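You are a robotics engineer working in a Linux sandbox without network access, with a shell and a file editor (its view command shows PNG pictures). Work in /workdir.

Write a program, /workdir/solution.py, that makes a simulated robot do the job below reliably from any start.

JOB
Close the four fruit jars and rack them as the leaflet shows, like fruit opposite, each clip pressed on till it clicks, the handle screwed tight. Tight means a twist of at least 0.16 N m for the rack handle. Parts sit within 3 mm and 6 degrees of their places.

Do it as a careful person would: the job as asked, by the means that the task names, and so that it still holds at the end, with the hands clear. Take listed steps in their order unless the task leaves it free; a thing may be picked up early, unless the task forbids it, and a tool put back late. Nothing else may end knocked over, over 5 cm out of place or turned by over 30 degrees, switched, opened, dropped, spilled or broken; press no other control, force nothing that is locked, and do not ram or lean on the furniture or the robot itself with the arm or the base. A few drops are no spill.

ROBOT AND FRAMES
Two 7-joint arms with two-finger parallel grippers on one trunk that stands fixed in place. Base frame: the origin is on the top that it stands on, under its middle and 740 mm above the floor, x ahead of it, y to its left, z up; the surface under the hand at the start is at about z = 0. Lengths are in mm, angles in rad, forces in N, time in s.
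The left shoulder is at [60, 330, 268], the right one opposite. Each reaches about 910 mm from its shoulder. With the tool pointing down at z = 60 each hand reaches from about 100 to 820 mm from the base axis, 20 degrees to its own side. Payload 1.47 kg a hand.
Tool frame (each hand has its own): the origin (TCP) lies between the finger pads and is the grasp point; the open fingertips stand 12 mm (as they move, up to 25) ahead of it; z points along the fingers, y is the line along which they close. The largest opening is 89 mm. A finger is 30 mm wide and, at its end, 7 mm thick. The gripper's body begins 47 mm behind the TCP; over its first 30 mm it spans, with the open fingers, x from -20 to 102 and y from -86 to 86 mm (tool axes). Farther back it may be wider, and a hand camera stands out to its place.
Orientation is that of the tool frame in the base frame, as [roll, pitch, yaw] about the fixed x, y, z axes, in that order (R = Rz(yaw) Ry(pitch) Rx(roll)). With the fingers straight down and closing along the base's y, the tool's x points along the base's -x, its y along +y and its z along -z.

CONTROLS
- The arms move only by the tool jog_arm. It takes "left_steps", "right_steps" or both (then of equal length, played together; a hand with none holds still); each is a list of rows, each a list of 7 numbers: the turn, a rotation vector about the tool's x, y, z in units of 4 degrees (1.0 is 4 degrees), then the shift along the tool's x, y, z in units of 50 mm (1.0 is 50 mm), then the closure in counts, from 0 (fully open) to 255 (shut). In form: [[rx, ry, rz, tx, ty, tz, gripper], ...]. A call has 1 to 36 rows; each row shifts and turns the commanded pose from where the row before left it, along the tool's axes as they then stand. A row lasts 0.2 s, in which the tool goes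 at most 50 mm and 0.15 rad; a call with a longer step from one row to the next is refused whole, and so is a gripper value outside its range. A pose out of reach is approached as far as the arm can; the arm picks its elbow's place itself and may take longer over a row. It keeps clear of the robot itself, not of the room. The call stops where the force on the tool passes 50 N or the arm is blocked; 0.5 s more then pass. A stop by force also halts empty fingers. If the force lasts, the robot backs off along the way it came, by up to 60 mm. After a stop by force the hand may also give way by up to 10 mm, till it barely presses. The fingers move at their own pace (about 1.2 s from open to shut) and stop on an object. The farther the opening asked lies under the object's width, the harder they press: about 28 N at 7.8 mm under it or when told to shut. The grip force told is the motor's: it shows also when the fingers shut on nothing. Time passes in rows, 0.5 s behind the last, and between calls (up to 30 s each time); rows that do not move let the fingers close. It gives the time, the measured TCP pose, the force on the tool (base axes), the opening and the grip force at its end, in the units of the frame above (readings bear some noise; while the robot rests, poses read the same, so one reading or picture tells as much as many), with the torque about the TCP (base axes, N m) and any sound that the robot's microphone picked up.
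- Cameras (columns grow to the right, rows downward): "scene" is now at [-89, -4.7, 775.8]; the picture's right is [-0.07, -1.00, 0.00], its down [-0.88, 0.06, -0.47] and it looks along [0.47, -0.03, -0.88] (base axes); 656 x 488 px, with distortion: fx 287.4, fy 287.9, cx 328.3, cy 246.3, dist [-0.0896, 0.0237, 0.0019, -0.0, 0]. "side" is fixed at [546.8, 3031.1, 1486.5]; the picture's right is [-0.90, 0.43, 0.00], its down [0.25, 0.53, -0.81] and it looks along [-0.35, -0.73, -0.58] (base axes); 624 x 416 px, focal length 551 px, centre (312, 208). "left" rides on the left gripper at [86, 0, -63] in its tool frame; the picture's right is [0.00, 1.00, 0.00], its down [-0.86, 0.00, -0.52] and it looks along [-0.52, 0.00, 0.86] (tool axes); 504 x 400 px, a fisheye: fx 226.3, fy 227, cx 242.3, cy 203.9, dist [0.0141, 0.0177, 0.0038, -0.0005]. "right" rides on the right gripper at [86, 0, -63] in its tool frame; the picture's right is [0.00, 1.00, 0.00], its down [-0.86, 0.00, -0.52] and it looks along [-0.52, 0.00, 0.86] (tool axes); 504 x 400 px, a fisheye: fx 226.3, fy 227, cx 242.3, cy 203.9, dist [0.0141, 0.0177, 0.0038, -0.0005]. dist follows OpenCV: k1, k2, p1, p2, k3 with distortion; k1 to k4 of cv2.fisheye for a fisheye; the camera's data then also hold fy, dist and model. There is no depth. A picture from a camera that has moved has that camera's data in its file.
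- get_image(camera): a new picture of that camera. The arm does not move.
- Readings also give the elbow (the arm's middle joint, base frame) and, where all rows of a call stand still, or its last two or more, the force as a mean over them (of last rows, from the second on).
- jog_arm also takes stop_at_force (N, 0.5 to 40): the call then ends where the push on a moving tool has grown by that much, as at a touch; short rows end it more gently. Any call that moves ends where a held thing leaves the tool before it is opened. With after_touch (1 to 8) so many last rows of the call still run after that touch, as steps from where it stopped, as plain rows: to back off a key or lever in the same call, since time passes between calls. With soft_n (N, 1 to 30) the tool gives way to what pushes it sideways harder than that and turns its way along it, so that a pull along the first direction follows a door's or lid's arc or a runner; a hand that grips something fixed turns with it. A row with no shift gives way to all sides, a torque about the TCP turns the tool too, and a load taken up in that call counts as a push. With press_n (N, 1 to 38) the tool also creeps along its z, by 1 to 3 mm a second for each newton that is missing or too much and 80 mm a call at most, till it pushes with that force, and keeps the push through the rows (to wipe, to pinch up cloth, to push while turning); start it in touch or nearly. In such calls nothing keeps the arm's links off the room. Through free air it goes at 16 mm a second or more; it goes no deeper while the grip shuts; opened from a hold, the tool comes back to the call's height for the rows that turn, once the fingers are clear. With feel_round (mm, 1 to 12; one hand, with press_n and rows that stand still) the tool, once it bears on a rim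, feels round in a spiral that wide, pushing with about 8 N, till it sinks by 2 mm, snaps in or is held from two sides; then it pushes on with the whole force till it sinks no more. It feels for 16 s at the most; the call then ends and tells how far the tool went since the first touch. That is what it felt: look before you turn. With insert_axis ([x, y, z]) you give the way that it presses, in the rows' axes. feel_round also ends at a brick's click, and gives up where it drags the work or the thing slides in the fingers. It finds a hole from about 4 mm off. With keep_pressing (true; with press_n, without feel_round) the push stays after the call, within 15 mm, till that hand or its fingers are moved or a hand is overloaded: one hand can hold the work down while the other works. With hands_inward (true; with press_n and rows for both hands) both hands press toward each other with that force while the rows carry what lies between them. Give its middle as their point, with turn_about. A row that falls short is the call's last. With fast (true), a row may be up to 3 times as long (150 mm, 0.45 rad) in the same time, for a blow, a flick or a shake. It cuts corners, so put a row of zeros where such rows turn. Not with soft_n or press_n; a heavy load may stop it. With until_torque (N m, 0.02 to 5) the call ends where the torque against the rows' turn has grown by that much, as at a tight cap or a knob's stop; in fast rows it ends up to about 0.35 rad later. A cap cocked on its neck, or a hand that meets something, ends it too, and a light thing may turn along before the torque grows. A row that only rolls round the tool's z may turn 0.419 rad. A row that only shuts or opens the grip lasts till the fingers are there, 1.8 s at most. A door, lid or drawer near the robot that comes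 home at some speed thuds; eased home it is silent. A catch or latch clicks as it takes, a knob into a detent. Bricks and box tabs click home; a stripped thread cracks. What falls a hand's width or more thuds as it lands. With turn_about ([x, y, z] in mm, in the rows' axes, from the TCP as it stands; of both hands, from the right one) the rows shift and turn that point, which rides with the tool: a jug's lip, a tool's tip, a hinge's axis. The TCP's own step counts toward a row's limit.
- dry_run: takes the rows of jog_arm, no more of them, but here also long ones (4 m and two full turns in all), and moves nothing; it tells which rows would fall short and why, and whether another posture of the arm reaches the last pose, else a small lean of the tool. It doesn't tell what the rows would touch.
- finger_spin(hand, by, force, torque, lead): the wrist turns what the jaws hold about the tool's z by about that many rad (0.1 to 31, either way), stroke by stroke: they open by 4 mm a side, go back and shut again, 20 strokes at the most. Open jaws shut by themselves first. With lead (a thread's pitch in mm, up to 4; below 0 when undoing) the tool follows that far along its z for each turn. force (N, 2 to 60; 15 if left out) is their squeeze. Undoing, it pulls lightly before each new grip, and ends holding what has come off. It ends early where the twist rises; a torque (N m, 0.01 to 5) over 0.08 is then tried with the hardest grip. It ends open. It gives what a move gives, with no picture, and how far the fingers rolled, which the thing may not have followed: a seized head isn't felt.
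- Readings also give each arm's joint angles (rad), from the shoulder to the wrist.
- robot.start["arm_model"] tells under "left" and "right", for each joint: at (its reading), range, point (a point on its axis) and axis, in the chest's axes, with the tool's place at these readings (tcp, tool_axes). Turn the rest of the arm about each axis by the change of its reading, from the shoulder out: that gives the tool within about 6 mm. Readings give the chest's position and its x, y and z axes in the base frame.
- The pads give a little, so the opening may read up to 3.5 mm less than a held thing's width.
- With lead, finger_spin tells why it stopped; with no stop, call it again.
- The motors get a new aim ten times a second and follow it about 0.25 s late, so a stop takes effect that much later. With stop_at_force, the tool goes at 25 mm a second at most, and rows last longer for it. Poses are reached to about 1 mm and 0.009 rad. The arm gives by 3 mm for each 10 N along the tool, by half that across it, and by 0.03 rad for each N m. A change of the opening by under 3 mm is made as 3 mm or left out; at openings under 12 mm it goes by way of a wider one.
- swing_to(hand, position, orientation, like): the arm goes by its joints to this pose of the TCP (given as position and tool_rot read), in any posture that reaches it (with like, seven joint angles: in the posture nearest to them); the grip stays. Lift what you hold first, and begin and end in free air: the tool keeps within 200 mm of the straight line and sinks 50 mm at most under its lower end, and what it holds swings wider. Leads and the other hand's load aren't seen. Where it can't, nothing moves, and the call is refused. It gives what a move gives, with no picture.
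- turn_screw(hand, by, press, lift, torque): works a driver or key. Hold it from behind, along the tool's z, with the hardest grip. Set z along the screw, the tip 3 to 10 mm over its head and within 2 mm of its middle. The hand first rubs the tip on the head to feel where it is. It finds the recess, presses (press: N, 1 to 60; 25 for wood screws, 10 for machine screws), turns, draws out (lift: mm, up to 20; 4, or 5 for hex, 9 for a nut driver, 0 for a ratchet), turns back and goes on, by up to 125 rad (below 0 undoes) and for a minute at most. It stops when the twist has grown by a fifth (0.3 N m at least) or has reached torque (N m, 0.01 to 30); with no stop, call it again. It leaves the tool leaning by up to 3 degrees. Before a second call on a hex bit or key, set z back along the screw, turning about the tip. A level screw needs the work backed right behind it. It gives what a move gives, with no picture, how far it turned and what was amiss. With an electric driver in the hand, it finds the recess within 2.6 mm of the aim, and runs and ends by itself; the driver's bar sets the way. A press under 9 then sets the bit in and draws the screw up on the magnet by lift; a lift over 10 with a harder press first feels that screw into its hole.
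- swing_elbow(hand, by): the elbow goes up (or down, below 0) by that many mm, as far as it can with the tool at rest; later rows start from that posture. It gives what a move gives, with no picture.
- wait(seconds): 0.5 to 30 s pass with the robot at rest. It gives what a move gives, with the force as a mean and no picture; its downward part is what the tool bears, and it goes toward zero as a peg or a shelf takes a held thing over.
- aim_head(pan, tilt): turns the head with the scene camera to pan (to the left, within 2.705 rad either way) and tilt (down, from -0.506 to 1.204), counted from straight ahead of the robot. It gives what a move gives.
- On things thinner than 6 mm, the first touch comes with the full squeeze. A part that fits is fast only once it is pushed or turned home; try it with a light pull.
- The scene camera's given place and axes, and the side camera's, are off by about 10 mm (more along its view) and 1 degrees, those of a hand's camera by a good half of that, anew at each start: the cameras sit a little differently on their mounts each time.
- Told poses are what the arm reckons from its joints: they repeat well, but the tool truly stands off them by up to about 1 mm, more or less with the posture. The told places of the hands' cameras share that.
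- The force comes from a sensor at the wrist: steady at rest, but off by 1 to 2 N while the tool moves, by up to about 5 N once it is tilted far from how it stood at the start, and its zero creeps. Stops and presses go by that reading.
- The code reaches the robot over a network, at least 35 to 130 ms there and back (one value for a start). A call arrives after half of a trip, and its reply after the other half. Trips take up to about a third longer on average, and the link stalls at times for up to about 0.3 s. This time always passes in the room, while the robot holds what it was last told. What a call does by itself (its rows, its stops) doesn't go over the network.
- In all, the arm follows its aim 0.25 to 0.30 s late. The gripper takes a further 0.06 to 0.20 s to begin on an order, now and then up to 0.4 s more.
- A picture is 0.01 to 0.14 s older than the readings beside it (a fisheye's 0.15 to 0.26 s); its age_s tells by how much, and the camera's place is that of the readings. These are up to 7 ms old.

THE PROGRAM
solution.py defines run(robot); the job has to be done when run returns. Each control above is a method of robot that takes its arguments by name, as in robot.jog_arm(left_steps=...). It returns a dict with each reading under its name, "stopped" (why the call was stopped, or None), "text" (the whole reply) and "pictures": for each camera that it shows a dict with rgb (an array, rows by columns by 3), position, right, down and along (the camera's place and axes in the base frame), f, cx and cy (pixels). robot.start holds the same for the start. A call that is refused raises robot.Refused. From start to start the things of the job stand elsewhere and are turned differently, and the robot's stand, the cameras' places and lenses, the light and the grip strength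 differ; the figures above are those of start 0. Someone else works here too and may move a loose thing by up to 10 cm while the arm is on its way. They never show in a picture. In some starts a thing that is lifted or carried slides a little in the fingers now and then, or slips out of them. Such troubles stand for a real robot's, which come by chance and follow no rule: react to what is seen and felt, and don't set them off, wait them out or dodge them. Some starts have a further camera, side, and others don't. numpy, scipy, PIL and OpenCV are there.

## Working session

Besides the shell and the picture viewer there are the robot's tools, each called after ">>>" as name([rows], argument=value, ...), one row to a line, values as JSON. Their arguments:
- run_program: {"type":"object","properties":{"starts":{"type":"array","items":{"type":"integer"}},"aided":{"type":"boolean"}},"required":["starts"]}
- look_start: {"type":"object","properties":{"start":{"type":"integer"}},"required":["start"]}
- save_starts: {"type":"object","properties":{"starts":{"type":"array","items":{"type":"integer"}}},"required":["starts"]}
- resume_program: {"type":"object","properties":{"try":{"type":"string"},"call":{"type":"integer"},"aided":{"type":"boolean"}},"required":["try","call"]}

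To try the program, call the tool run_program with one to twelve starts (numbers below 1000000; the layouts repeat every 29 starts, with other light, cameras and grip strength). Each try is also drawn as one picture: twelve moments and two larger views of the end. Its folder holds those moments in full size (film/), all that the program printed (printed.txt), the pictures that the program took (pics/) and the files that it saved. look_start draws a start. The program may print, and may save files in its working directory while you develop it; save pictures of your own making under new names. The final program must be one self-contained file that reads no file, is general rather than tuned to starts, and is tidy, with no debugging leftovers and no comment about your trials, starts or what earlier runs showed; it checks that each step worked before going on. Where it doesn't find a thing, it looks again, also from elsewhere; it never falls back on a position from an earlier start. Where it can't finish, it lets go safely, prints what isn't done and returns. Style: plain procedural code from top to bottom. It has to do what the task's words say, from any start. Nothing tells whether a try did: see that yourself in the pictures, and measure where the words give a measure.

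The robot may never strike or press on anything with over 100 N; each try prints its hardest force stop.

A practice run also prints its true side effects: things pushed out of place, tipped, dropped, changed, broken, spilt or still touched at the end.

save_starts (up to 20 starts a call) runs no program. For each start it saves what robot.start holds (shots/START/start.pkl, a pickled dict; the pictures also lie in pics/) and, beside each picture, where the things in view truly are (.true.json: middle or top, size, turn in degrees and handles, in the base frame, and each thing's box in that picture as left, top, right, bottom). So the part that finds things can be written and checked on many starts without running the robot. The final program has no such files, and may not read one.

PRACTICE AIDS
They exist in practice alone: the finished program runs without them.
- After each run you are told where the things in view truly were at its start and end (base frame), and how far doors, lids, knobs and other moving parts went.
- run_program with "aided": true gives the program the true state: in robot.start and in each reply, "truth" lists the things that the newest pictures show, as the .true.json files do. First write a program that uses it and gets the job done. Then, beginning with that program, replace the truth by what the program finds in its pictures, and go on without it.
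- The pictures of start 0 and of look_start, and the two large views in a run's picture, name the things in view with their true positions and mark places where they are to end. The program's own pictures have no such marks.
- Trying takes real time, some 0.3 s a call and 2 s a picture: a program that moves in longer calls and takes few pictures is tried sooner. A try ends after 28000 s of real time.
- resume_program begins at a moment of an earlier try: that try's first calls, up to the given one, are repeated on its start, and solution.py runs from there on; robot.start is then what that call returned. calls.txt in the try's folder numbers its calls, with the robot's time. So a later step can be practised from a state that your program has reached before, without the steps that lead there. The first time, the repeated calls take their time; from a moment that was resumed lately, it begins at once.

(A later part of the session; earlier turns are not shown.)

```bash
cd /workdir && cat src/p4_parts.py
```

```text
# ---------------------------------------------------------------- round parts

def greenness(view):
    return view["colour"][..., 1] / -0.2


def paleness(view):
    return view["colour"][..., 2] / -0.2


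def lid_green(view):
    return np.minimum(ramp(view["colour"][..., 1], -0.18, -0.28), ramp(view["colour"][..., 2], -0.6, -0.5))


def cherry_red(view):
    return np.minimum(ramp(view["colour"][..., 1], 0.1, 0.4), ramp(view["colour"][..., 2], -0.02, -0.15))


def plum_yellow(view):
    return np.minimum(ramp(view["colour"][..., 2], 0.15, 0.45), ramp(view["colour"][..., 1], 0.35, 0.2))


def ring_orange(view):
    return np.minimum(ramp(view["colour"][..., 1], 0.12, 0.5), ramp(view["colour"][..., 2], -0.2, -0.08))


def bar_blue(view):
    red, yellow = view["colour"][..., 1], view["colour"][..., 2]
    return np.minimum(ramp(yellow, -0.42, -0.62), ramp(red, -0.08, -0.2))


# Per kind: the colour that gives it away, the height of that, the radii it fills and those it leaves bare.
MARKS = {"cherry": (cherry_red, 62, (0, 17), (33, 46)), "plum": (plum_yellow, 62, (0, 17), (33, 46)),
         "lid": (lid_green, 10, (0, 25), (34, 44)), "ring": (ring_orange, 19, (23, 28), (0, 17))}
# Per kind, its round edges: a colour, whether that lies inside (1) or outside (-1), a weight, and the circles
# (radius, height) of which the edge is the outline (1) or the gap that they leave (-1).
FLANGE = (greenness, 1, 0.4, 1, [(29, 55), (29, 60), (22, 70)])
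MOUTH = [(19.5, 60.5), (19.5, 70)]
RIMS = {"cherry": [FLANGE, (cherry_red, 1, 0.6, -1, MOUTH)],
        "plum": [FLANGE, (plum_yellow, 1, 0.6, -1, MOUTH)],
        "lid": [(greenness, 1, 1.0, 1, [(28.2, 12.7)])],
        "lid on ring": [(greenness, 1, 0.55, 1, [(28.2, 12.7)]), (greenness, 1, 0.45, -1, [(24.5, -0.7), (24.5, 2.2)])],
        "ring": [(ring_orange, 1, 0.5, 1, [(28.8, 1), (28.8, 4)]), (ring_orange, -1, 0.5, -1, [(23.5, 1), (23.5, 4)])],
        "plate": [(paleness, 1, 1.0, 1, [(97, 0), (97, 5)])],
        "foot": [(paleness, 1, 1.0, 1, [(10.5, 12.5)])]}


def spot_round(views, kind):
    """Rough places of the loose parts of a kind, with scores, the likeliest first."""
    colour, height, filled, bare = MARKS[kind]
    grid = bench_grid((-60, 760), (-850, 700), 3, height)
    image = mosaic(views, colour, grid)
    score = (disc_mean(image, 3, *filled) - disc_mean(image, 3, *bare)) * on_bench(grid, 5)
    return peaks(score, grid, 0.2, 30)


def rim_score(views, kind, centre):
    """A function that tells how well a part's round edges fit the views for rows of (x, y, z, two tilts)."""
    normals, probes = circle(1, 0, 60), []
    for view in views:
        for colour, inside, weight, outline, circles in RIMS["lid on ring" if kind == "lid" and centre[2] > 60 else kind]:
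            radii, heights = np.array(circles, float).T
            eye = camera_pose(view)[0] - centre - heights.mean() * UP
            chosen = (outline * (radii - np.outer((normals @ eye - radii.mean()) / eye[2], heights))).argmax(1)
            edge = normals * radii[chosen, None] + heights[chosen, None] * UP
            blur = np.linalg.norm(eye) / 230
            sides = [np.concatenate([edge + normals * sign * k * blur for k in (1.0, 2.2)]) for sign in (-inside, inside)]
            probes.append((view, colour(view), *sides, weight / len(views)))

    def score(poses):
        at, rot = poses[:, None, :3], tipped(poses[:, 3:]).transpose(0, 2, 1) if poses[:, 3:].any() else np.eye(3)
        return sum(weight * mean_seen(np.clip(sample(view, at + inner @ rot, image)
                                              - sample(view, at + outer @ rot, image), -0.3, 1))
                   for view, image, inner, outer, weight in probes)

    return score


def best_views(views, centre, count):
    """The views that show what lies about a point best: from near by and with little in the way."""
    hidden = [np.isnan(sample(view, centre + circle(25, 0, 12))[:, 0]).mean() for view in views]
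    costs = [np.linalg.norm(view["place"] - centre) * (1 + 2 * share) for view, share in zip(views, hidden)]
    return [views[i] for i in np.argsort(costs) if hidden[i] < 0.7][:count]


def fit_round(views, kind, start, reach, rise=0, tilt=(0, 0)):
    """A round part with the middle of its underside within reach of start, and a score for the fit."""
    views = best_views(views, start + 55 * UP * (kind in JARS), 3) or views[:1]
    best, score = best_fit(rim_score(views, kind, start), (*start, *tilt), (reach, reach, rise, 0, 0), (1.5, 1.5, 3, 1, 1))
    return {"kind": kind, "at": at_height(best, max(best[2], 0)), "tilt": best[3:], "score": score}


def with_tilt(views, part):
    """A part as it is or, if it is a ring or a lid that leans on something, refitted with its tilt."""
    def resting(poses):
        rims = circle(26, 0, 72) @ tipped(poses[:, 2:]).transpose(0, 2, 1) + poses[:, None, :3] * (1, 1, 0)
        return np.c_[poses[:, :2], (floor_under(rims) - rims[..., 2]).max(1), poses[:, 2:]]

    if part["kind"] not in ("ring", "lid"):
        return part
    score = rim_score(best_views(views, part["at"], 3) or views[:1], part["kind"], part["at"])
    fits = [best_fit(lambda poses: score(resting(poses)), (*part["at"][:2], 0, 0), (6, 6, spread, spread), (2, 2, 7, 7))
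            for spread in (0, 42)]
    best, fit = fits[int(fits[1][1] > fits[0][1] + 0.03)]
    at = resting(best[None])[0, :3]
    return {**part, "at": at, "tilt": best[2:], "score": fit} if fit > part["score"] - 0.08 else part


def fit_jar(views, jar, reach):
    """A standing jar refitted near its place, by the ring or the lid on it if it has one."""
    top = jar.get("top", jar["kind"])
    rise = (SEATS[top] - SEATS[jar["kind"]]) * UP
    seen = fit_round(views, top, jar["at"] + rise, reach)
    return {**jar, "at": seen["at"] - rise, "score": seen["score"]}


def lies_on_jar(views, kind, at):
    """Whether the views show a ring or a lid on the jar whose seat is at."""
    if kind == "ring":
        return fit_round(views, kind, at, 6)["score"] > 0.4
    middle = at + np.concatenate([circle(radius, 6, 12) for radius in (4, 9, 13)])
    green = np.concatenate([sample(view, middle, greenness(view)) for view in views])
    return (green > 0.7).sum() > 0.4 * np.isfinite(green).sum()


def arches(radius, xs, span):
    """Points on top of a jar that lies along x with its flange at x = 0, up to span degrees from its crest."""
    return np.array([(x, 0, 28) + radius * heading(90 + angle)[[2, 0, 1]]
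                     for x in xs for angle in range(-span, span + 1, 15)])


def fit_fallen_jar(views, start, reach, spread):
    """A jar on its side near the pose start (its flange's x and y, its mouth's bearing), as a part with a score."""
    views = best_views(views, at_height(start, 30), 3) or views[:1]
    glass = np.r_[arches(28, (-1, 2), 75), arches(22, (6, 9), 45)]
    beside = np.r_[arches(26, (-6, -8, -16), 45), [(x, y, 28) for x in (-2, 0, 2) for y in (-35, -33, 33, 35)],
                   arches(24, (26,), 60)]
    body = arches(24, (-15, -25, -35, -45), 45)
    images = [(view, np.clip(greenness(view), 0, 1), ramp(np.linalg.norm(view["colour"][..., 1:], axis=-1), 0.08, 0.2))
              for view in views]

    def score(poses):
        seen = lambda view, points, image: mean_seen(sample(view, laid_out(points, poses), image))
        return sum(seen(view, glass, green) - seen(view, beside, green) + 0.4 * (seen(view, body, strange) - 1)
                   for view, green, strange in images) / len(views)

    best, fit = best_fit(score, start, (reach, reach, spread), (3, 3, 10))
    yellow = np.concatenate([sample(view, laid_out(body, best[None])[0])[:, 2] for view in views])
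    return {"kind": JARS[int((yellow > 0.05).mean() > 0.15)], "at": at_height(best, 0), "yaw": best[2],
            "standing": False, "score": fit}


def spot_fallen_jars(views):
    """The jars that lie on their sides, the clearest first."""
    grid = bench_grid((-60, 760), (-850, 700), 3, 46)
    glass = disc_mean(mosaic(views, greenness, grid), 3, 0, 9)
    places = [place for place, _ in peaks(glass * on_bench(grid), grid, 0.4, 21)
              if all(apart(place, part["at"]) > (100 if part["kind"] == "rack" else 36) for part in world["parts"])]
    jars = [fit_fallen_jar(views, at_height(place, 0), 15, 180) for place in places[:25]]
    upright = lambda jar: fit_round(views, jar["kind"], jar["at"] - 18 * heading(jar["yaw"]), 15)["score"] > 0.4
    return sorted((jar for jar in jars if jar["score"] > 0.5 and not upright(jar)), key=lambda jar: -jar["score"])


# ---------------------------------------------------------------- straight edges: the clips and the board

LIGHT_AND_WARMTH = np.array([(1, 0), (0, 0.5), (0, 1)], np.float32)


def edge_field(views, grid):
    """Per grid cell, how clearly edges run there in the views, with their doubled angle, as a complex number."""
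    step = grid[1, 0, 0] - grid[0, 0, 0]
    total, weights = np.zeros(grid.shape[:2], np.complex64), np.zeros(grid.shape[:2], np.float32)
    for view in views:
        offset = camera_pose(view)[0] - grid
        distance = np.linalg.norm(offset, axis=-1)
        image = cv2.GaussianBlur(sample(view, grid) @ LIGHT_AND_WARMTH, (0, 0), 0.5 / step)
        slope = (cv2.Sobel(image, -1, 0, 1) + 1j * cv2.Sobel(image, -1, 1, 0)) / (8 * step)
        size = np.linalg.norm(slope, axis=-1) + 1e-6
        weight = np.isfinite(size) * np.minimum(230 / distance, 1.2) ** 3 * (offset[..., 2] / distance) ** 2
        total += weight * np.nan_to_num((slope ** 2).sum(-1) * (1 / (size * (size + 0.03))))
        weights += weight
    return ndimage.gaussian_filter(total / np.maximum(weights, 0.4), 0.7 / step)


def strokes(corners, z, mirrored=True):
    """A bent line as strokes: their points about 2 mm apart, and the doubled angle of their normal."""
    result = []
    for side in (1, -1) if mirrored else (1,):
        line = np.array([(side * x, y, z) for x, y in corners], float)
        for a, b in zip(line, line[1:]):
            count = max(int(apart(a, b) / 2), 2)
            result.append((a + (np.arange(count)[:, None] + 0.5) / count * (b - a),
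                           -np.exp(2j * np.radians(bearing(b - a)))))
    return result


# A clip's own frame: its length along x. Lying, its hump points along y from the top plate at y = 0.
CLIP_LYING = strokes([(0, 13), (6.7, 12.5), (6.7, 0), (29.5, 0), (29.8, -26)], 16)
CLIP_STANDING = (strokes([(7, 8), (29.5, 8), (29.5, -8), (7, -8)], 29)
                 + strokes([(0, 8), (6.7, 8), (6.7, -8), (0, -8)], 41.5))
BOARD_EDGE = strokes([(85, 92), (85, -128), (0, -128)], 8) + strokes([(20, 92), (85, 92)], 8)


def stroke_score(views, model, centre, reach, step, lift=0):
    """A function that tells how well the strokes fit the views for rows of (x, y, yaw)."""
    xs, ys = (centre[0] - reach, centre[0] + reach), (centre[1] - reach, centre[1] + reach)
    fields = {z: edge_field(views, bench_grid(xs, ys, step, z + lift)) for z in {p[0, 2] for p, _ in model}}
    lengths = np.sqrt([len(points) for points, _ in model])

    def score(poses):
        fits = []
        for points, normal in model:
            cells = (laid_out(points, poses)[..., :2] - (xs[0], ys[0])) / step
            edges = ndimage.map_coordinates(fields[points[0, 2]], cells.transpose(2, 0, 1), order=1).mean(1)
            fits.append((edges * np.conj(normal * np.exp(2j * np.radians(poses[:, 2])))).real)
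        fits = np.array(fits)
        mean = lengths @ fits / lengths.sum()
        return 0.4 * mean + 0.6 * lengths @ np.minimum(fits, mean) / lengths.sum()

    return score


def spot_strokes(views, model, grid, yaws):
    """Poses (x, y, yaw) at which the strokes may lie in the grid, the likeliest first."""
    step = grid[1, 0, 0] - grid[0, 0, 0]
    heights = {points[0, 2] for points, _ in model}
    fields = {z: edge_field(views, grid + z * UP) for z in heights}
    half, scores = int(45 / step), []
    for yaw in yaws:
        score = 0
        for z in heights:
            kernel = np.zeros((2 * half + 1, 2 * half + 1), np.complex64)
            for points, normal in model:
                cells = np.round(points @ turn(UP, yaw).T / step).astype(int) + half
                if points[0, 2] == z:
                    np.add.at(kernel, (cells[:, 0], cells[:, 1]), normal * np.exp(2j * np.radians(yaw)))
            score += sum(cv2.filter2D(part(fields[z]).copy(), -1, part(kernel).copy()) for part in (np.real, np.imag))
        scores.append(score / sum(len(points) for points, _ in model))
    off_sockets = np.linalg.norm(grid[:, :, None] - sockets(), axis=-1).min(-1) > 38
    best = np.max(scores, 0) * on_bench(grid, -15) * off_sockets
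    cells = np.dstack([grid[..., :2], np.array(yaws)[np.argmax(scores, 0)]])
    return [cell for cell, _ in peaks(best, cells, 0.08, 10)]


def fit_clip(views, start, standing, reach, lift=0):
    """A clip near the pose start (x, y, yaw) and that far above the bench, as a part with a score."""
    near = best_views(views, at_height(start, lift + 16), 4) or views[:1]
    score = stroke_score(near, CLIP_STANDING if standing else CLIP_LYING, start, 50 + reach, 0.6, lift)
    best, fit = best_fit(score, start, (reach, reach, 2 * reach), (1.5, 1.5, 3))
    fit *= 1.9 if lift > 50 else 1  # against a lid, its edges are fainter
    return {"kind": "clip", "at": at_height(best, lift), "yaw": best[2], "standing": standing, "score": fit}


def clip_middle(clip):
    return clip["at"] - (0 if clip["standing"] else 7.5) * heading(clip["yaw"] + 90)


def spot_clips(views, xs, ys, lifts):
    """The clips that lie or stand within these bounds and at these heights, the clearest first."""
    found = []
    for lift in lifts:
        for standing, model, yaws in ((False, CLIP_LYING, range(0, 360, 6)), (True, CLIP_STANDING, range(0, 180, 6))):
            starts = spot_strokes(views, model, bench_grid(xs, ys, 1.5, lift), yaws)
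            found += [fit_clip(views, start, standing, 3.1, lift) for start in starts[:16]]
    for socket, stack in zip(sockets(), world["rack"]["stacks"]):
        if stack[-1:] == ["lid"]:
            found += [fit_clip(views, (*socket[:2], yaw), True, 15, RESTS["clip"]) for yaw in (0, 60, 120)]
    clips = []
    for clip in sorted(found, key=lambda clip: -clip["score"]):
        if all(apart(clip_middle(clip), clip_middle(known)) > 30 for known in clips):
            clips.append(clip)
    return clips


def fit_board(views, rings):
    """The board that four rings lie on in a square, as a part; None where they don't."""
    places = np.array([ring["at"] for ring in rings])
    if len(places) != 4 or np.ptp(np.linalg.norm(places - places.mean(0), axis=1)) > 15:
        return None
    middle = places.mean(0)
    yaw = np.degrees(np.angle(-(((places - middle) @ (1, 1j, 0)) ** 4).sum())) / 4
    score = stroke_score(views, BOARD_EDGE, middle, 175, 1.5)
    fits = [best_fit(score, (*middle[:2], yaw + quarter), (4, 4, 0), (2, 2, 2), 1) for quarter in range(0, 360, 90)]
    best, _ = max(fits, key=lambda fit: fit[1])
    return {"kind": "board", "at": at_height(best, 0), "yaw": best[2]}


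# ---------------------------------------------------------------- the handle

def blue_blob(view, near, reach):
    """The blue bar in the level plane through near: its middle there and its bearing, or None."""
    grid = bench_grid((near[0] - reach, near[0] + reach), (near[1] - reach, near[1] + reach), 0.7, near[2])
    blue = sample(view, grid, bar_blue(view))
    labels, count = ndimage.label(ndimage.binary_closing(blue > 0.4, iterations=3))
    if not count:
        return None
    blob = ndimage.binary_fill_holes(labels == np.bincount(labels.ravel())[1:].argmax() + 1)
    fringe = ndimage.binary_dilation(blob, iterations=2)
    cut = np.isnan(blue[fringe]).sum() > 25 or fringe.sum() > fringe[1:-1, 1:-1].sum()
    if cut or not 230 < blob.sum() * 0.49 < 2300:
        return None
    return grid[blob].mean(0), bearing(np.linalg.eigh(np.cov(grid[blob][:, :2].T))[1][:, 1])


def spot_blue(views):
    """Points at which the handle's bar may be, the likeliest first."""
    found = []
    for height in (10, 25, 60, 100, HANDLE_LENGTH):
        grid = bench_grid((-60, 760), (-850, 700), 3, height)
        blue = mean_seen(np.array([sample(view, grid, bar_blue(view)) for view in views]), 0, 2 / len(views))
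        far = np.linalg.norm(grid - world["rack"]["at"], axis=-1)
        found += peaks(disc_mean(blue, 3, 0, 20) * on_bench(grid, -40) * ramp(far, 900, 550), grid, 0.12, 40)[:2]
    return [place for place, _ in sorted(found, key=lambda peak: -peak[1])]


def spot_handle(views):
    """The handle as a part, whether it lies or stands; None if the views don't show it."""
    for place in spot_blue(views):
        handle = fit_handle(views, place)
        if handle and handle["score"] > 0.12:
            return handle
    return None


def fit_stem(views, bar, yaw, spread):
    """The way from the bar to the foot, within spread degrees of square to that bearing, and a score for it."""
    lengths = np.arange(14, HANDLE_LENGTH - 1, 2.5)
    radii = np.where(lengths > HANDLE_LENGTH - 14, 10.5, 5)[:, None]

    def ways(angles):
        yaws, pitches = np.radians(angles.T)
        return np.c_[np.cos(yaws) * np.cos(pitches), np.sin(yaws) * np.cos(pitches), np.sin(pitches)]

    def score(angles):
        stems = ways(angles)[:, None]
        line, total = bar + lengths[:, None] * stems, 0
        for view in views:
            sides, pale = unit(np.cross(stems, camera_pose(view)[0] - line)), paleness(view)
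            for sign in (-1, 1):
                inner, outer = (sample(view, line + sign * sides * (radii + k), pale) for k in (-1.6, 1.6))
                total += mean_seen(np.clip(inner - outer, -0.5, 1))
        return total / (2 * len(views)) - (line[:, -1, 2] < 9.5)

    to_bench, slope = (10.5 - bar[2]) / 2.35, 36 * (len(views) > 1)
    fits = [best_fit(score, (yaw + side, to_bench), (spread, slope), (1.5, 1.5)) for side in (-90, 90)]
    best, fit = max(fits, key=lambda fit: fit[1])
    return ways(best[None])[0], fit


def fit_handle(views, near):
    """The handle with its bar near that point, as a part; None if too few views show the bar."""
    blobs = [(view, blue_blob(view, near, 70)) for view in views]
    blobs = [(view, camera_pose(view)[0], *blob) for view, blob in blobs if blob]
    blobs = sorted(blobs, key=lambda blob: np.linalg.norm(blob[1] - near))[:4]
    if len(blobs) < (1 if near[2] < 20 else 2):
        return None
    across = [(np.eye(3) - np.outer(unit(p - eye), unit(p - eye))) / np.sum((p - eye) ** 2) for _, eye, p, _ in blobs]
    steady = np.diag([0, 0, 2e-8])
    bar = np.linalg.solve(sum(across) + steady, sum(a @ blob[1] for a, blob in zip(across, blobs)) + steady @ near)
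    bar[2], views, yaw = max(bar[2], 9), [blob[0] for blob in blobs], blobs[0][3]
    level, on_end = (np.mean([sample(view, bar + np.outer(range(-26, 27, 4), axis), bar_blue(view)) > 0.4
                              for view in views]) for axis in (heading(yaw), UP))
    if max(level, on_end) < 0.6:
        return None
    handle = {"kind": "handle", "at": bar, "axis": heading(yaw)}
    if 20 < bar[2] < 60 and on_end > level + 0.1:
        bar[2], handle["axis"] = 31, UP
    if bar[2] < HANDLE_LENGTH - 10:
        stem, fit = fit_stem(views, bar, yaw, 90 if handle["axis"][2] else 12)
        return {**handle, "stem": stem, "standing": False, "score": fit - 0.25 * (len(views) == 1)}
    if over_rack(handle):
        foot = at_height(world["rack"]["at"], RESTS["handle"])
    else:
        foot, bar[2] = at_height(bar, 0), HANDLE_LENGTH
    return {**handle, "stem": unit(foot - bar), "standing": True, "score": 1.0}


# ---------------------------------------------------------------- what is in the way

def posts_of(part):
    """Upright cylinders (x, y, radius, top) that hold a part."""
    kind, (x, y, z) = part["kind"], part["at"]
    if kind == "rack":
        return [(x, y, 97, 4), (x, y, 10, 15), (x, y, 5, STUD_TOP)] + [
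            (*socket[:2], 29, SEATS[stack[-1]] + HEIGHTS[stack[-1]])
            for socket, stack in zip(sockets(), part["stacks"]) if stack]
    if kind == "board":
        return [(*(part["at"] + 96 * heading(part["yaw"] - 90))[:2], 5, 22)]
    if kind == "clip":
        model = CLIP_STANDING if part["standing"] else CLIP_LYING
        points = np.concatenate([points[::2] for points, _ in model]) @ turn(UP, part["yaw"]).T + part["at"]
        return [(px, py, 2.5, top) for px, py, top in points]
    if kind == "handle":
        bar = [(part["at"] + k * part["axis"], 10) for k in range(-21, 22, 7)]
        stem = [(part["at"] + k * part["stem"], 6 if k < 120 else 12) for k in range(14, 130, 7)]
        return [(p[0], p[1], radius, p[2] + radius) for p, radius in bar + stem]
    if not part.get("standing", True):
        middles = np.array([(along, side, 0) for along in (-45, -23, -1) for side in (-15, 15)])
        return [(px, py, 16, 58) for px, py, _ in part["at"] + middles @ turn(UP, part["yaw"]).T]
    return [(x, y, 29, z + HEIGHTS[kind] + 8 * ("top" in part) + np.hypot(*part.get("tilt", (0, 0))) / 2)]


def solids_of(part):
    """The board and its rails as boxes, each the rows (normal, offset) of its faces."""
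    if part["kind"] != "board":
        return []
    normals = np.array([heading(part["yaw"] + quarter) for quarter in range(0, 360, 90)] + [UP])
    boxes = [(85, 92, 85, 128, 8)] + [(76, y + 4, 76, 4 - y, 16) for y in (-61, -29, 29, 61)]
    return [np.c_[normals, normals @ part["at"] + box] for box in boxes]


def floor_under(points):
    """The height of the bench, the board or the rack's frame under these points."""
    floors = [planes[4, 3] * ((points @ planes[:4, :3].T - planes[:4, 3]).max(-1) < 0)
              for part in world["parts"] for planes in solids_of(part)]
    middle = np.linalg.norm((points - world["rack"]["at"])[..., :2], axis=-1)
    socket = np.linalg.norm((points[..., None, :] - sockets())[..., :2], axis=-1).min(-1)
    return np.max(floors + [6 * (middle < 97), 17 * (middle < 10), 19 * (np.abs(socket - 28.8) < 1.8)], 0)


def bare_wood(view):
    """1 where a view shows the plain bench, 0 where it shows anything else."""
    light, red, yellow = cv2.split(cv2.GaussianBlur(np.nan_to_num(view["colour"]), (0, 0), 1.0))
    slope = np.hypot(cv2.Sobel(light, -1, 1, 0), cv2.Sobel(light, -1, 0, 1)) / 8
    thing = ((np.abs(red - 0.015) > 0.145) | (np.abs(yellow - 0.035) > 0.185) | (slope > 0.05)).astype(np.uint8)
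    thing = cv2.morphologyEx(thing, cv2.MORPH_CLOSE, cv2.getStructuringElement(cv2.MORPH_ELLIPSE, (11, 11)))
    blank = cv2.dilate(np.isnan(view["colour"][..., 0]).astype(np.uint8), np.ones((9, 9))) > 0
    return np.where(blank, np.nan, 1 - thing).astype(np.float32)


def map_clutter(views, slack):
    """Carve out of the space over the bench all that some view sees through; the rest is clutter."""
    grid = bench_grid(*CLUTTER_AREA, CELL)
    corner, heights = grid[0, 0, :2], np.arange(CELL / 2, 290, CELL)
    bare, hidden = (np.zeros((len(heights), *grid.shape[:2]), np.float32) for _ in range(2))
    posts = np.concatenate([FIXED_POSTS, [(*world["rack"]["at"][:2], 97, 19)], *map(posts_of, world["parts"])])
    for view in views:
        eye = camera_pose(view)[0]
        image = sample(view, grid, bare_wood(view))
        image[ndimage.binary_dilation(image < 0.7, np.ones((2 * slack + 1,) * 2))] = 0
        known = ~on_bench(grid, 8) | (np.linalg.norm(grid - eye, axis=-1) > 1.9 * eye[2])
        for x, y, radius, top in posts:
            for scale in eye[2] / (eye[2] - np.linspace(0, min(top, eye[2] - 60), int(top / 20) + 2)):
                middle = eye[:2] + ((x, y) - eye[:2]) * scale
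                known |= np.linalg.norm(grid[..., :2] - middle, axis=-1) < radius * scale + 8 + 2 * CELL * slack
        for planes in [planes for part in world["parts"] for planes in solids_of(part)]:
            known |= (grid @ planes[:4, :3].T - planes[:4, 3]).max(-1) < 14 + 2 * CELL * slack
        image[known & ~(image > 0.7)] = np.nan
        for level, z in enumerate(heights[heights < eye[2] - 40]):
            scale = eye[2] / (eye[2] - z)
            row, column = (corner - eye[:2]) * (scale - 1) / CELL
            seen = cv2.warpAffine(image, np.array([[scale, 0, column], [0, scale, row]]), image.shape[::-1],
                                  flags=cv2.INTER_NEAREST | cv2.WARP_INVERSE_MAP, borderValue=np.nan)
            bare[level] += seen > 0.7
            hidden[level] += seen <= 0.7
    solid = (hidden >= 3) & (bare <= 0.15 * hidden) & on_bench(grid, 8)
    labels, _ = ndimage.label(ndimage.binary_dilation(solid), np.ones((3, 3, 3)))
    solid &= np.isin(labels, np.flatnonzero(np.bincount(labels[0].ravel()) >= 25))
    world["heights"] = (solid * (heights[:, None, None] + CELL / 2)).max(0)
    clear_clutter([])


def clear_clutter(parts):
    """Drop low clutter that has turned out to be these parts, and work out the distances to the rest."""
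    grid, heights = bench_grid(*CLUTTER_AREA, CELL), world["heights"]
    for part in parts:
        for x, y, radius, top in posts_of(part):
            heights[(np.linalg.norm(grid[..., :2] - (x, y), axis=-1) < radius + 28) & (heights < top + 70)] = 0
    free = np.arange(0, 360, CELL) > heights[..., None] - 1e-3
    free[0, 0, 0] = False
    world["clutter"] = (ndimage.distance_transform_edt(free) * CELL - CELL / 2).astype(np.float32)
```

```bash
cd /workdir && cat src/p5_survey.py; cat log.py
```

```text
# ---------------------------------------------------------------- looking about

def other(hand):
    return HANDS[hand == "left"]


def park(hand):
    """Lean an arm back with its hand high up, turned outward as far as there is room, out of the other's way."""
    rests = np.array([(outward, -1.1, 0, 1.5, 0, 1.6, 0) for outward in (0.9, 0.5, 0.25, 0)])
    roomy = travel_gaps(hand, rests).min(1) > 25
    rest = rests[roomy][0] if roomy.any() else rests[-1]
    p, r, _, _ = forward(hand, rest)
    travel(hand, rest, p[0], r[0])
    state[hand].update(rest=rest, parked=True)


def take_turn(hand):
    """Let this hand be the one that works; the other one rests."""
    if not state[other(hand)]["parked"]:
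        park(other(hand))
    state["working"], state[hand]["parked"] = hand, False


def hand_near(place):
    """The hand to look at a place with: the working one, unless the other is much nearer."""
    hand = state["working"]
    far = {side: apart(place, state[side]["arm"]["points"][0]) for side in HANDS}
    return other(hand) if far[hand] > max(600, far[other(hand)]) and state[other(hand)]["mount"].any() else hand


def about(yaw, spread, cost=0.0):
    return [(yaw + change, cost + abs(change) / 40) for change in range(-spread, spread + 1, 20)]


def look_at(hand, target, distance, yaws, tilts=(10, 0, 20)):
    """A view of the target from about that far, in a list; empty where the arm can't get there."""
    take_turn(hand)
    options = []
    for yaw, yaw_cost in yaws:
        for rank, tilt in enumerate(tilts):
            r = turn(UP, yaw) @ DOWN @ turn((0, 1, 0), tilt)
            options.append({"p": np.array(target) - r @ (distance * SIGHT_LINE + CAMERA_AT), "r": r, "back": 0 * UP,
                            "opening": reading(hand, "grip_width"), "cost": yaw_cost + 0.7 * rank})
    try:
        hover_at(hand, rank_poses(hand, options, extra=11), "a viewpoint")
    except Trouble:
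        return []
    return [take_view(hand)]


def look_round(hand, target, distance):
    """Views of a place from three sides."""
    return [blank_leaflets(view) for yaw in (180, 60, -60)
            for view in look_at(hand, target - 25 * heading(yaw), distance, about(yaw, 40), (10, 0, 20, -20, -35))]


def overview(thorough=False):
    """Views of the bench from above everything on it, each hand taking its own half."""
    far = 130 - world["bench"]["edge"]
    spots = {"left": [(240, 420), (430, 400), (430, 130), (230, 130)],
             "right": [(200, far), (500, far), (430, -130), (230, -130)]}
    if thorough:
        spots["left"] += [(100, 160), (520, 250)]
        spots["right"] += [(100, -160), (60, far), (350, -330), (600, far)]
    views = []
    for hand in HANDS:
        grip(hand, OPEN)
        for x, y in spots[hand]:
            views += look_at(hand, (x, y, 0), 440, about(180, 60) + about(0, 60, 0.5))
    return views


def calibrate(hand):
    """Look at the empty rack from all round, and so learn how the hand's camera sits."""
    rack, views = world["rack"], []
    for yaw, aside, distance, tilts in ((180, 60, 230, (10, 20)), (110, -70, 260, (0, 10)), (30, 0, 200, (20, 10)),
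                                        (-50, 70, 260, (0, 10)), (-120, -50, 220, (20, 10))):
        views += look_at(hand, rack["at"] + aside * heading(yaw + 90), distance, about(yaw, 40), tilts + (-20, -35))
    if not views:
        raise Trouble("the rack is out of this hand's sight")
    found = max((fit_holes(view, (*rack["at"][:2], 0), 45) for view in views[:2]), key=lambda fit: fit[1])[0][:3]
    for _ in range(2):
        state[hand]["mount"], found, misfit = fit_mount(views, found)
    if misfit > 0.6:
        state[hand]["mount"] = np.zeros(6)
        raise Trouble("the views of the rack don't agree")
    rack.update(at=at_height(found, 0), yaw=found[2])
    return views


# ---------------------------------------------------------------- keeping track of the parts

def parts_of(kind):
    return [part for part in world["parts"] if part["kind"] == kind]


def forget(*parts):
    world["parts"] = [known for known in world["parts"] if not any(known is part for part in parts)]


def still_needed(kind):
    return (2 if kind in JARS else 4) - sum(stack.count(kind) for stack in world["rack"]["stacks"])


def in_rack(part):
    return any(apart(part["at"], socket) < 35 and stack for socket, stack in zip(sockets(), world["rack"]["stacks"]))


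def over_rack(part):
    return apart(part["at"], world["rack"]["at"]) < 110


def strays():
    """The loose parts, bar the handle, that lie on the rack; jars come first."""
    return [part for kind in SEATS for part in parts_of(kind) if over_rack(part)]


def loosen(socket):
    """Count the jar in a socket, with what lies on it, as a loose part again, so that it gets lifted out."""
    stack = world["rack"]["stacks"][socket]
    if 0 < len(stack) < len(LAYERS):
        world["parts"].append({"kind": stack[0], "at": sockets()[socket], "top": stack[-1]})
        world["doubtful"].add(socket)
        stack.clear()


def find_rounds(views, kind):
    """The loose round parts of a kind that the views show, the clearest first."""
    found, jars = [], [socket for socket, stack in zip(sockets(), world["rack"]["stacks"]) if stack]
    jars += [part["at"] for part in world["parts"] if "top" in part]
    if jars and kind not in JARS:
        tops = np.concatenate([jar + np.r_[circle(21, 66, 12), [66 * UP]] for jar in jars])
        views = [without(view, np.c_[tops, np.full(len(tops), 13)]) for view in views]
    for place, _ in spot_round(views, kind)[:9]:
        part = fit_round(views, kind, at_height(place, 0), 8)
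        raised = fit_round(views, kind, at_height(place, 15), 8, 9)
        if raised["score"] > part["score"] + (0 if kind == "ring" else 0.1):
            part = raised
        if part["score"] < 0.25 or in_rack(part) or any(apart(part["at"], known["at"]) < 30 for known in found):
            continue
        if kind in JARS or part["score"] > 0.34 or with_tilt(views, part)["score"] > 0.34:
            found.append(part)
    found.sort(key=lambda part: -part["score"])
    if kind in JARS and sum(part["score"] > 0.4 for part in found) < still_needed(kind):
        for jar in [jar for jar in spot_fallen_jars(views) if jar["kind"] == kind][:1]:
            found = [jar] + [part for part in found if apart(part["at"], jar["at"]) > 50]
    return found[:still_needed(kind)]


def take_stock(views):
    """Work out anew from views of the whole bench where the loose parts, bar the clips, and the clutter are."""
    views = [blank_leaflets(view) for view in views]
    forget(*(part for kind in (*MARKS, "handle") for part in parts_of(kind)))
    for kind in MARKS:
        world["parts"] += find_rounds(views, kind)
    found = [spot_handle(views)] + ([] if parts_of("board") else [fit_board(views, parts_of("ring"))])
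    world["parts"] += [part for part in found if part]
    map_clutter(views, 0)
    clear_clutter([world["rack"]])
    for place in spot_blue(views)[:2]:
        if not parts_of("handle"):
            search_near("handle", place)


def see_rack(views, reach):
    """Refit the rack's pose near where it was; tells whether the views show it there."""
    rack = world["rack"]
    plate = rim_score(views, "plate", rack["at"])
    empty = [hole for k, stack in enumerate(rack["stacks"]) if not stack for hole in HOLES[5 * k:5 * k + 5]]
    holes = [hole_score(view, np.array(empty)) for view in views if empty]
    tops = [(k, stack[:3][-1]) for k, stack in enumerate(rack["stacks"]) if stack]
    rims = [(at_height(SOCKETS[k], SEATS[kind])[None], rim_score(views, kind, at_height(sockets()[k], SEATS[kind])))
            for k, kind in tops]

    def score(poses):
        return (plate(poses * (1, 1, 0)) + sum(fit(poses) for fit in holes) * len(empty) / 10 / len(views)
                + sum(fit(laid_out(seat, poses)[:, 0]) for seat, fit in rims) / 4)

    before = np.array([*rack["at"][:2], rack["yaw"]])
    best, _ = best_fit(score, before, (reach, reach, 2 * reach), (2, 2, 3))
    if plate(best[None] * (1, 1, 0))[0] < 0.2:
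        return False
    if np.abs(best - before).max() < 3:
        best = (best + before) / 2
    rack.update(at=at_height(best, 0), yaw=best[2])
    return True


def find_rack(views):
    """Put the rack where these views show it, wherever that is."""
    place = spot_rack(views)
    if place is None:
        raise Trouble("the rack doesn't show")
    world["rack"]["at"] = at_height(place, 0)


def survey():
    """Map the room, find the rack, learn how the cameras sit, and find the parts."""
    views = overview()
    map_room(views)
    find_rack(views)
    map_clutter([blank_leaflets({**view, "colour": view["colour"].copy()}) for view in views], 1)
    among_parts = np.linalg.norm(bench_grid(*CLUTTER_AREA, CELL) - world["rack"]["at"], axis=-1) < 280
    world["heights"][among_parts] = np.minimum(world["heights"][among_parts], HEIGHTS["cherry"] + 10)
    clear_clutter([])
    calibrate("right")
    for _ in range(2):
        try:
            calibrate("left")
            break
        except Trouble as trouble:
            print(f"The left hand's camera isn't set up: {trouble}.")
            find_rack(look_round("right", world["rack"]["at"], 380))
            calibrate("right")
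    map_room(views)
    take_stock(views)
    search_for("clip", False)


def survey_clips(xs, ys, lifts):
    """Look closely at a stretch of the bench for the clips, which hardly show from afar."""
    views = []
    for row, y in enumerate(np.linspace(*ys, int((ys[1] - ys[0]) / 190) + 2)):
        for x in np.linspace(*xs, int((xs[1] - xs[0]) / 200) + 2)[::(-1) ** row]:
            if on_bench(np.array([x, y, 0]), -40):
                views += look_at("right" if y < 150 else "left", (x, y, 0), 230, [(a, 0) for a in range(0, 360, 30)])
    note_clips([blank_leaflets(view) for view in views], (xs[0] - 170, xs[1] + 170), (ys[0] - 120, ys[1] + 150), lifts)


def note_clips(views, xs, ys, lifts):
    """Add the clips that the views show within these bounds to the known parts."""
    for clip in spot_clips(views, xs, ys, lifts):
        known = [apart(clip_middle(clip), clip_middle(part)) < 30 for part in parts_of("clip")]
        if clip["score"] > 0.34 and not any(known) and len(known) < still_needed("clip"):
            world["parts"].append(clip)
    clear_clutter(parts_of("clip"))


def search_for(kind, thorough):
    """Look for loose parts of a kind where none is known."""
    if kind != "clip":
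        views = overview(thorough)
        if not see_rack(best_views(views, world["rack"]["at"], 3), 10):
            find_rack(views)
        take_stock(views)
        return
    survey_clips((170, 540), (90 - world["bench"]["edge"], -100), (0, 8, 16) if thorough else (0,))
    if thorough:
        survey_clips((170, 500), (80, 400), (0,))


def search_near(kind, place):
    """Look round a place for a part that is no longer where it was; tells whether one turned up."""
    known = len(world["parts"])
    views = look_round(hand_near(place), at_height(place, 0), {"clip": 240, "ring": 260, "lid": 260}.get(kind, 330))
    if views and kind == "clip":
        note_clips(views, (place[0] - 170, place[0] + 170), (place[1] - 170, place[1] + 170), (0, 8, 16))
    elif views:
        found = [spot_handle(views)] if kind == "handle" else find_rounds(views, kind)
        for part in found:
            if part and apart(part["at"], place) < 250 and all(
                    apart(part["at"], same["at"]) > 30 for same in parts_of(kind)):
                world["parts"].append(with_tilt(views, part))
                clear_clutter([part])
    for part in world["parts"][known:]:
        part["just found"] = apart(part["at"], place) < 10
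    return len(world["parts"]) > known


# ================= dev only
import pickle as _pk, time as _tm, inspect as _in, os as _os, copy as _cp
_LOG=[]; _CALLS=[]; _CK=[]; _REF=[]
def _tag(): return '/'.join([f.function for f in _in.stack()[2:14] if f.function not in('w','run','<module>','persist','assemble','advance','_run_code','run_path','_run_module_code','_run_module_as_main')][::-1])
_mk=make_view
def make_view(hand,picture):
    v=_mk(hand,picture); v['n']=len(_LOG)
    _LOG.append(dict(hand=hand,picture=picture,reading={k:x for k,x in state['reading'].items() if k not in('pictures','text','truth')},mount=state[hand]['mount'].copy(),
        tag=_tag(),truth=state.get('truth'),load=_cp.deepcopy(state[hand]['load']),parts=_cp.deepcopy(world.get('parts')),call=len(_CALLS)))
    return v
_cmd=command
def command(name,**a):
    try: r=_cmd(name,**a)
    except Trouble as e:
        _REF.append(dict(name=name,args=a,tag=_tag(),reading={k:x for k,x in state['reading'].items() if k not in('pictures','text','truth')},text=str(e))); raise
    if name=='swing_to' and np.abs(joints(a['hand'])-a['like']).max()>0.1: print('   ~',r.get('time'),a['hand'],np.round(a['like'],2).tolist(),np.round(joints(a['hand']),2).tolist(),file=_OUT)
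    if 'truth' in r: state['truth']=r['truth']
    h=state['working']
    _CALLS.append(dict(name=name,args=a if name=="swing_to" else None,text=r["text"] if "out of reach" in r["text"] else None,tag=_tag(),hand=h,reading={k:x for k,x in r.items() if k not in('pictures','text','truth')},truth=r.get('truth'),load=_cp.deepcopy(state[h]['load']) if h else None))
    if r.get('heard') or (r.get('stopped') and 'changed by as much' not in r['stopped']): print('   !',r.get('time'),_CALLS[-1]['tag'],r.get('heard'),(r.get('stopped') or '')[:110],file=_OUT)
    return r
def _b(x): return str(x).replace("'",'').replace('kind: ','').replace('at: ','').replace(',','').replace('score: ','s').replace('standing: ','')
def _r(x):
    if isinstance(x,dict): return {k:_r(v) for k,v in x.items() if k in('kind','at','yaw','standing','score','cost','tilt','top','gap','opening','size')}
    if isinstance(x,np.ndarray): return np.round(x,1).tolist()
    if isinstance(x,(float,np.floating)): return round(float(x),2)
    if isinstance(x,(list,tuple)): return [_r(v) for v in x[:3]]
    return x
def _wrap(name,text):
    f=globals()[name]
    def w(*a,**k):
        t=_tm.process_time()
        try: out=f(*a,**k)
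        except (Trouble,Missing) as e: print(f"{state['reading']['time']:.0f}",name,'TROUBLE',e,file=_OUT); raise
        print(f"{state['reading']['time']:.0f} v{len(_LOG)}",name,_b(text(a,out)),f'[{_tm.process_time()-t:.1f}s]',file=_OUT,flush=True); return out
    globals()[name]=w
_OUT=open('trace.txt','w')
_wrap('see_again',lambda a,o:(_r(a[1]),'->',_r(o)))
_wrap('plan_pick',lambda a,o:(a[0]['kind'],a[2],o and (o[0],_r(o[1][0]),'tilt',round(np.degrees(np.arccos(-o[1][0]['r'][2,2]))))))
_wrap('see_rack',lambda a,o:(o,_r(world['rack'])))
_wrap('touch_down',lambda a,o:(_r(a[1]),'high',_r(o)))
_wrap('fit_board',lambda a,o:_r(o))
_wrap('lies_on_jar',lambda a,o:(a[1],o,_r(fit_round(a[0],a[1],a[2],6)['at']-a[2])))
_wrap('inspect',lambda a,o:(a[0],world['rack']['stacks'][a[0]]))
_wrap('search_near',lambda a,o:(_r(a[1]),[_r(p) for p in parts_of(a[0])]))
_wrap('make_room',lambda a,o:_r(a[0]))
_wrap('spin',lambda a,o:(_r(a[1]),o,'Mz',reading(a[0],'moment')[2],'z',_r(pose(a[0])[0][2]),'F',reading(a[0],'force')))
_wrap('pick',lambda a,o:(_r(state[a[0]]['load']),reading(a[0],'grip_width')))
_wrap('calibrate',lambda a,o:(a[0],len(o),np.round(state[a[0]]['mount'],3).tolist(),_r(world['rack'])))
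_wrap('take_stock',lambda a,o:[_r(p) for p in world['parts']])
_wrap('note_clips',lambda a,o:[_r(p) for p in parts_of('clip')])
_wrap('press_home',lambda a,o:(max(c['reading'][a[0]+'_force'][2] for c in _CALLS[-3:]),_r(pose(a[0])[0])))
_wrap('screw_down',lambda a,o:(_r(o),reading(a[0],'moment')))
_INJ=eval(open('/workdir/inject.txt').read()); _DONE=set(); _ct=carry_to; _RND=np.random.default_rng(_os.getpid())
def carry_to(hand,places,what,*a):
    n=_ct(hand,places,what,*a); L=state[hand]['load']; k='jar' if L['kind'] in JARS else L['kind']
    key=(k,sum(len(s) for s in world['rack']['stacks']))
    if what=='the rack' and k in _INJ and key not in _DONE and _RND.random()<_INJ[k]:
        _DONE.add(key); print(f"{state['reading']['time']:.0f} v{len(_LOG)} INJECT",key,_r(places[n][0]),file=_OUT)
        shift(hand,np.array([*_RND.normal(0,2,2),0])); grip(hand,min(OPEN,L['size']+10)); command('wait',seconds=1); lose_load(hand)
    return n
_pi=pick; _N2={}
def pick(hand,part,grips):
    _pi(hand,part,grips); L=state[hand]['load']; k=('jar' if L['kind'] in JARS else L['kind'])+'2'
    if k in _INJ and _N2.get(k,0)<_INJ[k][1] and _RND.random()<_INJ[k][0]:
        _N2[k]=_N2.get(k,0)+1; p,r=state[hand]['aim']
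        try: glide(hand,p+UP*_RND.uniform(0,110),r@turn(unit(_RND.normal(0,1,3)),_RND.uniform(0,20)))
        except Trouble: pass
        print(f"{state['reading']['time']:.0f} v{len(_LOG)} INJECT",(k,_N2[k]),_r(pose(hand)[0]),file=_OUT)
        grip(hand,min(OPEN,L['size']+10)); command('wait',seconds=1); lose_load(hand)
_ps=persist
def persist(step,*a):
    _CK.append(_pk.dumps(dict(time=state['reading']['time'],step=(step.__name__,a),state={k:({j:y for j,y in x.items() if j!='rays'} if k in HANDS else x) for k,x in state.items() if k not in('robot','reading','truth')},world={k:x for k,x in world.items() if k!='clutter'})))
    print(f"== ck{len(_CK)-1} {state['reading']['time']}",step.__name__,[len(x) for x in world['rack']['stacks']],file=_OUT,flush=True)
    def traced(*b):
        try: return step(*b)
        except (Trouble,Missing) as e: print(f"{state['reading']['time']:.0f} RETRY",e,file=_OUT,flush=True); raise
        except Exception:
            import traceback; print('RETRY CRASH',traceback.format_exc()[-900:],file=_OUT,flush=True); raise
    return _ps(traced)
_run=run
def run(robot):
    t=_tm.time()
    try:
        if robot.start['time']>1:
            d,k=open('/workdir/resume.txt').read().split(); c=_pk.loads(_pk.load(open(f'/workdir/runs/{d}/log.pkl','rb'))['ck'][int(k)])
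            state.update(c['state'],robot=robot,reading=robot.start); world.update(c['world']); clear_clutter([]); [(state[h].setdefault('refused',[]),state[h].setdefault('parked',h!=state['working'])) for h in HANDS]; world.setdefault('doubtful',set()); world.setdefault('sought',None); world.setdefault('emptied',False); world.setdefault('margin',1.0); finish() if 'finish' in globals() else (assemble(),persist(stand_down))
        else: _run(robot)
    finally:
        print('real',round(_tm.time()-t),'cpu',round(_tm.process_time()),file=_OUT,flush=True)
        _pk.dump(dict(start={k:x for k,x in robot.start.items() if k!='pictures'},log=_LOG,calls=_CALLS,refused=_REF,ck=_CK,mounts={h:state[h]['mount'] for h in HANDS},arms={h:state[h]['arm'] for h in HANDS},wood={h:state[h].get('wood') for h in HANDS},world=world),open('log.pkl','wb'))
```

```bash
cd /workdir && cat dev.py | head -70; cat t73.py; grep -n "def bench_gap" -A16 src/p1_motion.py; grep -n "def miss" -B3 -A22 src/p1_motion.py
```

```text
# offline harness: exec(open('dev.py').read())
import glob,pickle,json,time,os,sys
for _f in sorted(glob.glob('/workdir/src/p*.py')): exec(compile(open(_f).read(),_f,'exec'))
def begin_off(st):
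    state.clear(); world.clear(); state.update(robot=None,reading=st)
    for h in HANDS:
        state[h]=dict(arm=load_arm(st,h),load=None,opening=88.8,mount=np.zeros(6),refused=[],parked=True,rest=joints(h)); state[h]['aim']=pose(h)
def truth(s):
    T={}
    for f in glob.glob(f'/workdir/shots/{s%29}/pics/*.true.json'):
        for t in json.load(open(f))['things']: T[(t['name'],tuple(t['centre']))]=t
    return list(T.values())
def start_of(s): return pickle.load(open(f'/workdir/shots/{s}/start.pkl','rb'))
def grid(ims,cols,out='/workdir/v/a.png'):
    ims=[np.dstack([i]*3) if i.ndim==2 else i for i in ims]
    h=max(i.shape[0] for i in ims)+2; w=max(i.shape[1] for i in ims)+2
    M=np.zeros((-(-len(ims)//cols)*h,cols*w,3),np.uint8)
    for k,i in enumerate(ims): M[k//cols*h:k//cols*h+i.shape[0],k%cols*w:k%cols*w+i.shape[1]]=i
    cv2.imwrite(out,M)
def u8(a,lo=0,hi=1): return np.nan_to_num(np.clip((a-lo)/(hi-lo),0,1)*255).astype(np.uint8)
def label(im,t):
    im=np.ascontiguousarray(im); cv2.putText(im,str(t),(3,13),0,0.45,(0,0,0),3); cv2.putText(im,str(t),(3,13),0,0.45,(0,255,255),1); return im
def top(a): return np.ascontiguousarray(a[::-1,::-1])
def load_log(d): return pickle.load(open(f'/workdir/runs/{d}/log.pkl','rb'))
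def load_run(d,final=True,only=None):
    L=load_log(d); st=L['start']
    if 'arm_model' not in st: st={**st,'arm_model':start_of(0)['arm_model']}
    begin_off(st); V=[]
    for h in HANDS:
        if 'arms' in L: state[h]['arm']=L['arms'][h]
        if L.get('wood',{}).get(h) is not None: state[h]['wood']=L['wood'][h]
    for n,e in enumerate(L['log']):
        if only and not only(n,e): continue
        state['reading']=e['reading']
        for h in HANDS: state[h]['mount']=L['mounts'][h] if final else e['mount']
        v=make_view(e['hand'],e['picture']); v.update(n=n,**{k:e.get(k) for k in('tag','reading','truth','load','parts','call')}); V.append(v)
    world.update(L['world']); world.setdefault('margin',1.0); return V
def at_view(v):
    state['reading']=v['reading']; state[v['hand']]['load']=v['load']; state['working']=v['hand']
    if v['parts']:
        import copy; world['parts']=copy.deepcopy(v['parts']); world['rack']=world['parts'][0]
NAMES={'cherry':'cherry jar','plum':'yellow plum jar','lid':'glass lid','ring':'rubber ring','clip':'spring clip','rack':'preserving rack'}
def nearest(T,kind,p): 
    return min((t for t in T if t['name']==NAMES[kind]),key=lambda t:np.linalg.norm(np.array(t['centre'])-p))
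def tool_of(rd,h): return np.array(rd[h+'_position']),Rotation.from_euler('xyz',rd[h+'_tool_rot']).as_matrix()
def rgbf(v):
    im=v['rgb'][:,:,::-1].astype(np.float32); im[np.isnan(v['colour'][...,0])]=np.nan; return im
def over(v,curves,cen,half=50,sc=4,gain=1.3,img=None):
    u=np.round(project(v,np.array(cen,float))).astype(int); x0,y0=u-half
    M=np.float32([[sc,0,-x0*sc+sc/2-.5],[0,sc,-y0*sc+sc/2-.5]])
    src=v['rgb'][:,:,::-1].copy() if img is None else np.dstack([img]*3)
    im=cv2.warpAffine(src,M,(int(2*half*sc),int(2*half*sc)),flags=cv2.INTER_CUBIC)
    im=np.clip(im*float(gain),0,255).astype(np.uint8)
    cols=[(0,255,255),(255,255,0),(255,0,255),(0,255,0),(0,0,255),(255,100,0)]
    for k,C in enumerate(curves):
        for q in project(v,np.array(C,float)).reshape(-1,2)@M[:,:2].T+M[:,2]: cv2.circle(im,tuple(np.round(q*4).astype(int)),4,cols[k%6],-1,cv2.LINE_AA,2)
    return im
def brief(x):
    if isinstance(x,dict): return '{'+' '.join(f"{brief(v)}" if k in('kind','at') else f"{k}={brief(v)}" for k,v in x.items() if k not in('balls','rot','r','q','back'))+'}'
    if isinstance(x,(bool,np.bool_,str)) or x is None: return str(x)
    if isinstance(x,(float,np.floating)): return f'{x:.2f}' if abs(x)<2 else f'{x:.1f}'
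    if isinstance(x,(list,tuple,np.ndarray)): return '['+' '.join(brief(v) for v in x)+']'
    return str(x)
def load_ck(d,k):
    L=load_log(d); c=pickle.loads(L['ck'][k]); state.clear(); world.clear(); state.update(c['state']); world.update(c['world'])
    state['reading']=[x['reading'] for x in L['calls'] if x['reading'].get('time')==c['time'] and 'left_position' in x['reading']][-1]; clear_clutter([]); [(state[h].setdefault('refused',[]),state[h].setdefault('parked',h!=state['working'])) for h in HANDS]; world.setdefault('doubtful',set()); world.setdefault('sought',None); world.setdefault('emptied',False); world.setdefault('margin',1.0); return L
exec(open('dev.py').read())
import re
# views after clip drops that were not found again
CASES=[]
for d in sorted(os.path.basename(x) for x in glob.glob('runs/04[01]_*')):
    tr=open(f'runs/{d}/trace.txt').read().splitlines()
    for i,l in enumerate(tr):
        if 'RETRY the clip has slipped' in l:
            nxt=[x for x in tr[i:] if ' search_near ' in x][:1]
            if not nxt: continue
            m=re.match(r'(\d+) v(\d+) search_near \(\[([^\]]*)\]',nxt[0]); n=int(m[2]); at=np.array(m[3].split(),float)
            cl=[np.array(x.split(),float) for x in re.findall(r'\{clip \[([^\]]*)\]',nxt[0])]
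            L=load_log(d); before=[p['at'] for p in L['log'][n-1]['parts'] if p['kind']=='clip']
            if len(cl)<=len(before): CASES.append((d,n,at))
pickle.dump(CASES,open('v/cases.pkl','wb'))
ims=[]
for d,n,at in CASES:
    V=load_run(d,True,lambda k,e:n-3<=k<n and 'search_near' in e['tag'])
    if not V: print(d,n,'no views'); continue
    at_view(V[-1]); known=[p['at'] for p in parts_of('clip')]
    T=[t for v in V for t in v['truth'] if t['name']=='spring clip' and t['centre'][2]<70 and all(apart(t['centre'],k)>25 for k in known)]
    print(d,n,len(V),brief(at),[(t['centre'],t['yaw'],t['tilt']) for t in T[:1]])
    c=T[0]['centre'] if T else at_height(at,10)
    ims.append(label(over(V[0],[],c,half=60 if T else 150,sc=2.2 if T else 0.88,gain=1.1),f'{d[4:]} {n}'))
grid(ims,4)
235:def bench_gap(p, r, width):
236-    """How high the gripper, bar its fingers, stays above the bench."""
237-    centres, radii = place_balls(hand_balls(width), p, r)
238-    return (centres[:, :, 2] - radii)[:, radii > 10].min(1)
239-
240-
241-def hand_gap(p, r, width, skip=()):
242-    return np.minimum(gap_to_room(*place_balls(hand_balls(width), p, r), skip), bench_gap(p, r, width))
243-
244-
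245-def arm_gap(hand, q):
246-    """The gap of the arm's links to the room, and of arm and gripper to the rest of the robot."""
247-    centres, radii, p, r = arm_balls(hand, q)
248-    gap = np.minimum(gap_to_room(centres[:, 2:], radii[2:]), (centres[:, 4:, 2] - radii[4:]).min(1)) - 8
249-    balls = hand_balls(OPEN)
250-    grip, grip_radii = place_balls(balls[balls[:, 3] > 10], p, r)
251-    whole, whole_radii = np.concatenate([centres[:, 2:], grip], 1), np.r_[radii[2:], grip_radii]
52-    """A part is not at its place or not in the fingers; it has to be looked for."""
53-
54-
55:def miss(kind, place, reason):
56-    state["missing"] = (kind, place)
57-    raise Missing(f"the {kind} {reason}")
58-
59-
60-# ---------------------------------------------------------------- geometry
61-
62-def turn(axis, degrees):
63-    return Rotation.from_rotvec(np.asarray(axis, float) * np.radians(degrees)).as_matrix()
64-
65-
66-def tipped(tilts):
67-    """Rotations for rows of tilts, in degrees about the x and y axes."""
68-    return Rotation.from_rotvec(np.c_[tilts, np.zeros(len(tilts))], degrees=True).as_matrix()
69-
70-
71-def unit(v):
72-    return v / (np.linalg.norm(v, axis=-1, keepdims=True) + 1e-12)
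73-
74-
75-def heading(degrees):
76-    return np.array([np.cos(np.radians(degrees)), np.sin(np.radians(degrees)), 0.0])
77-
```

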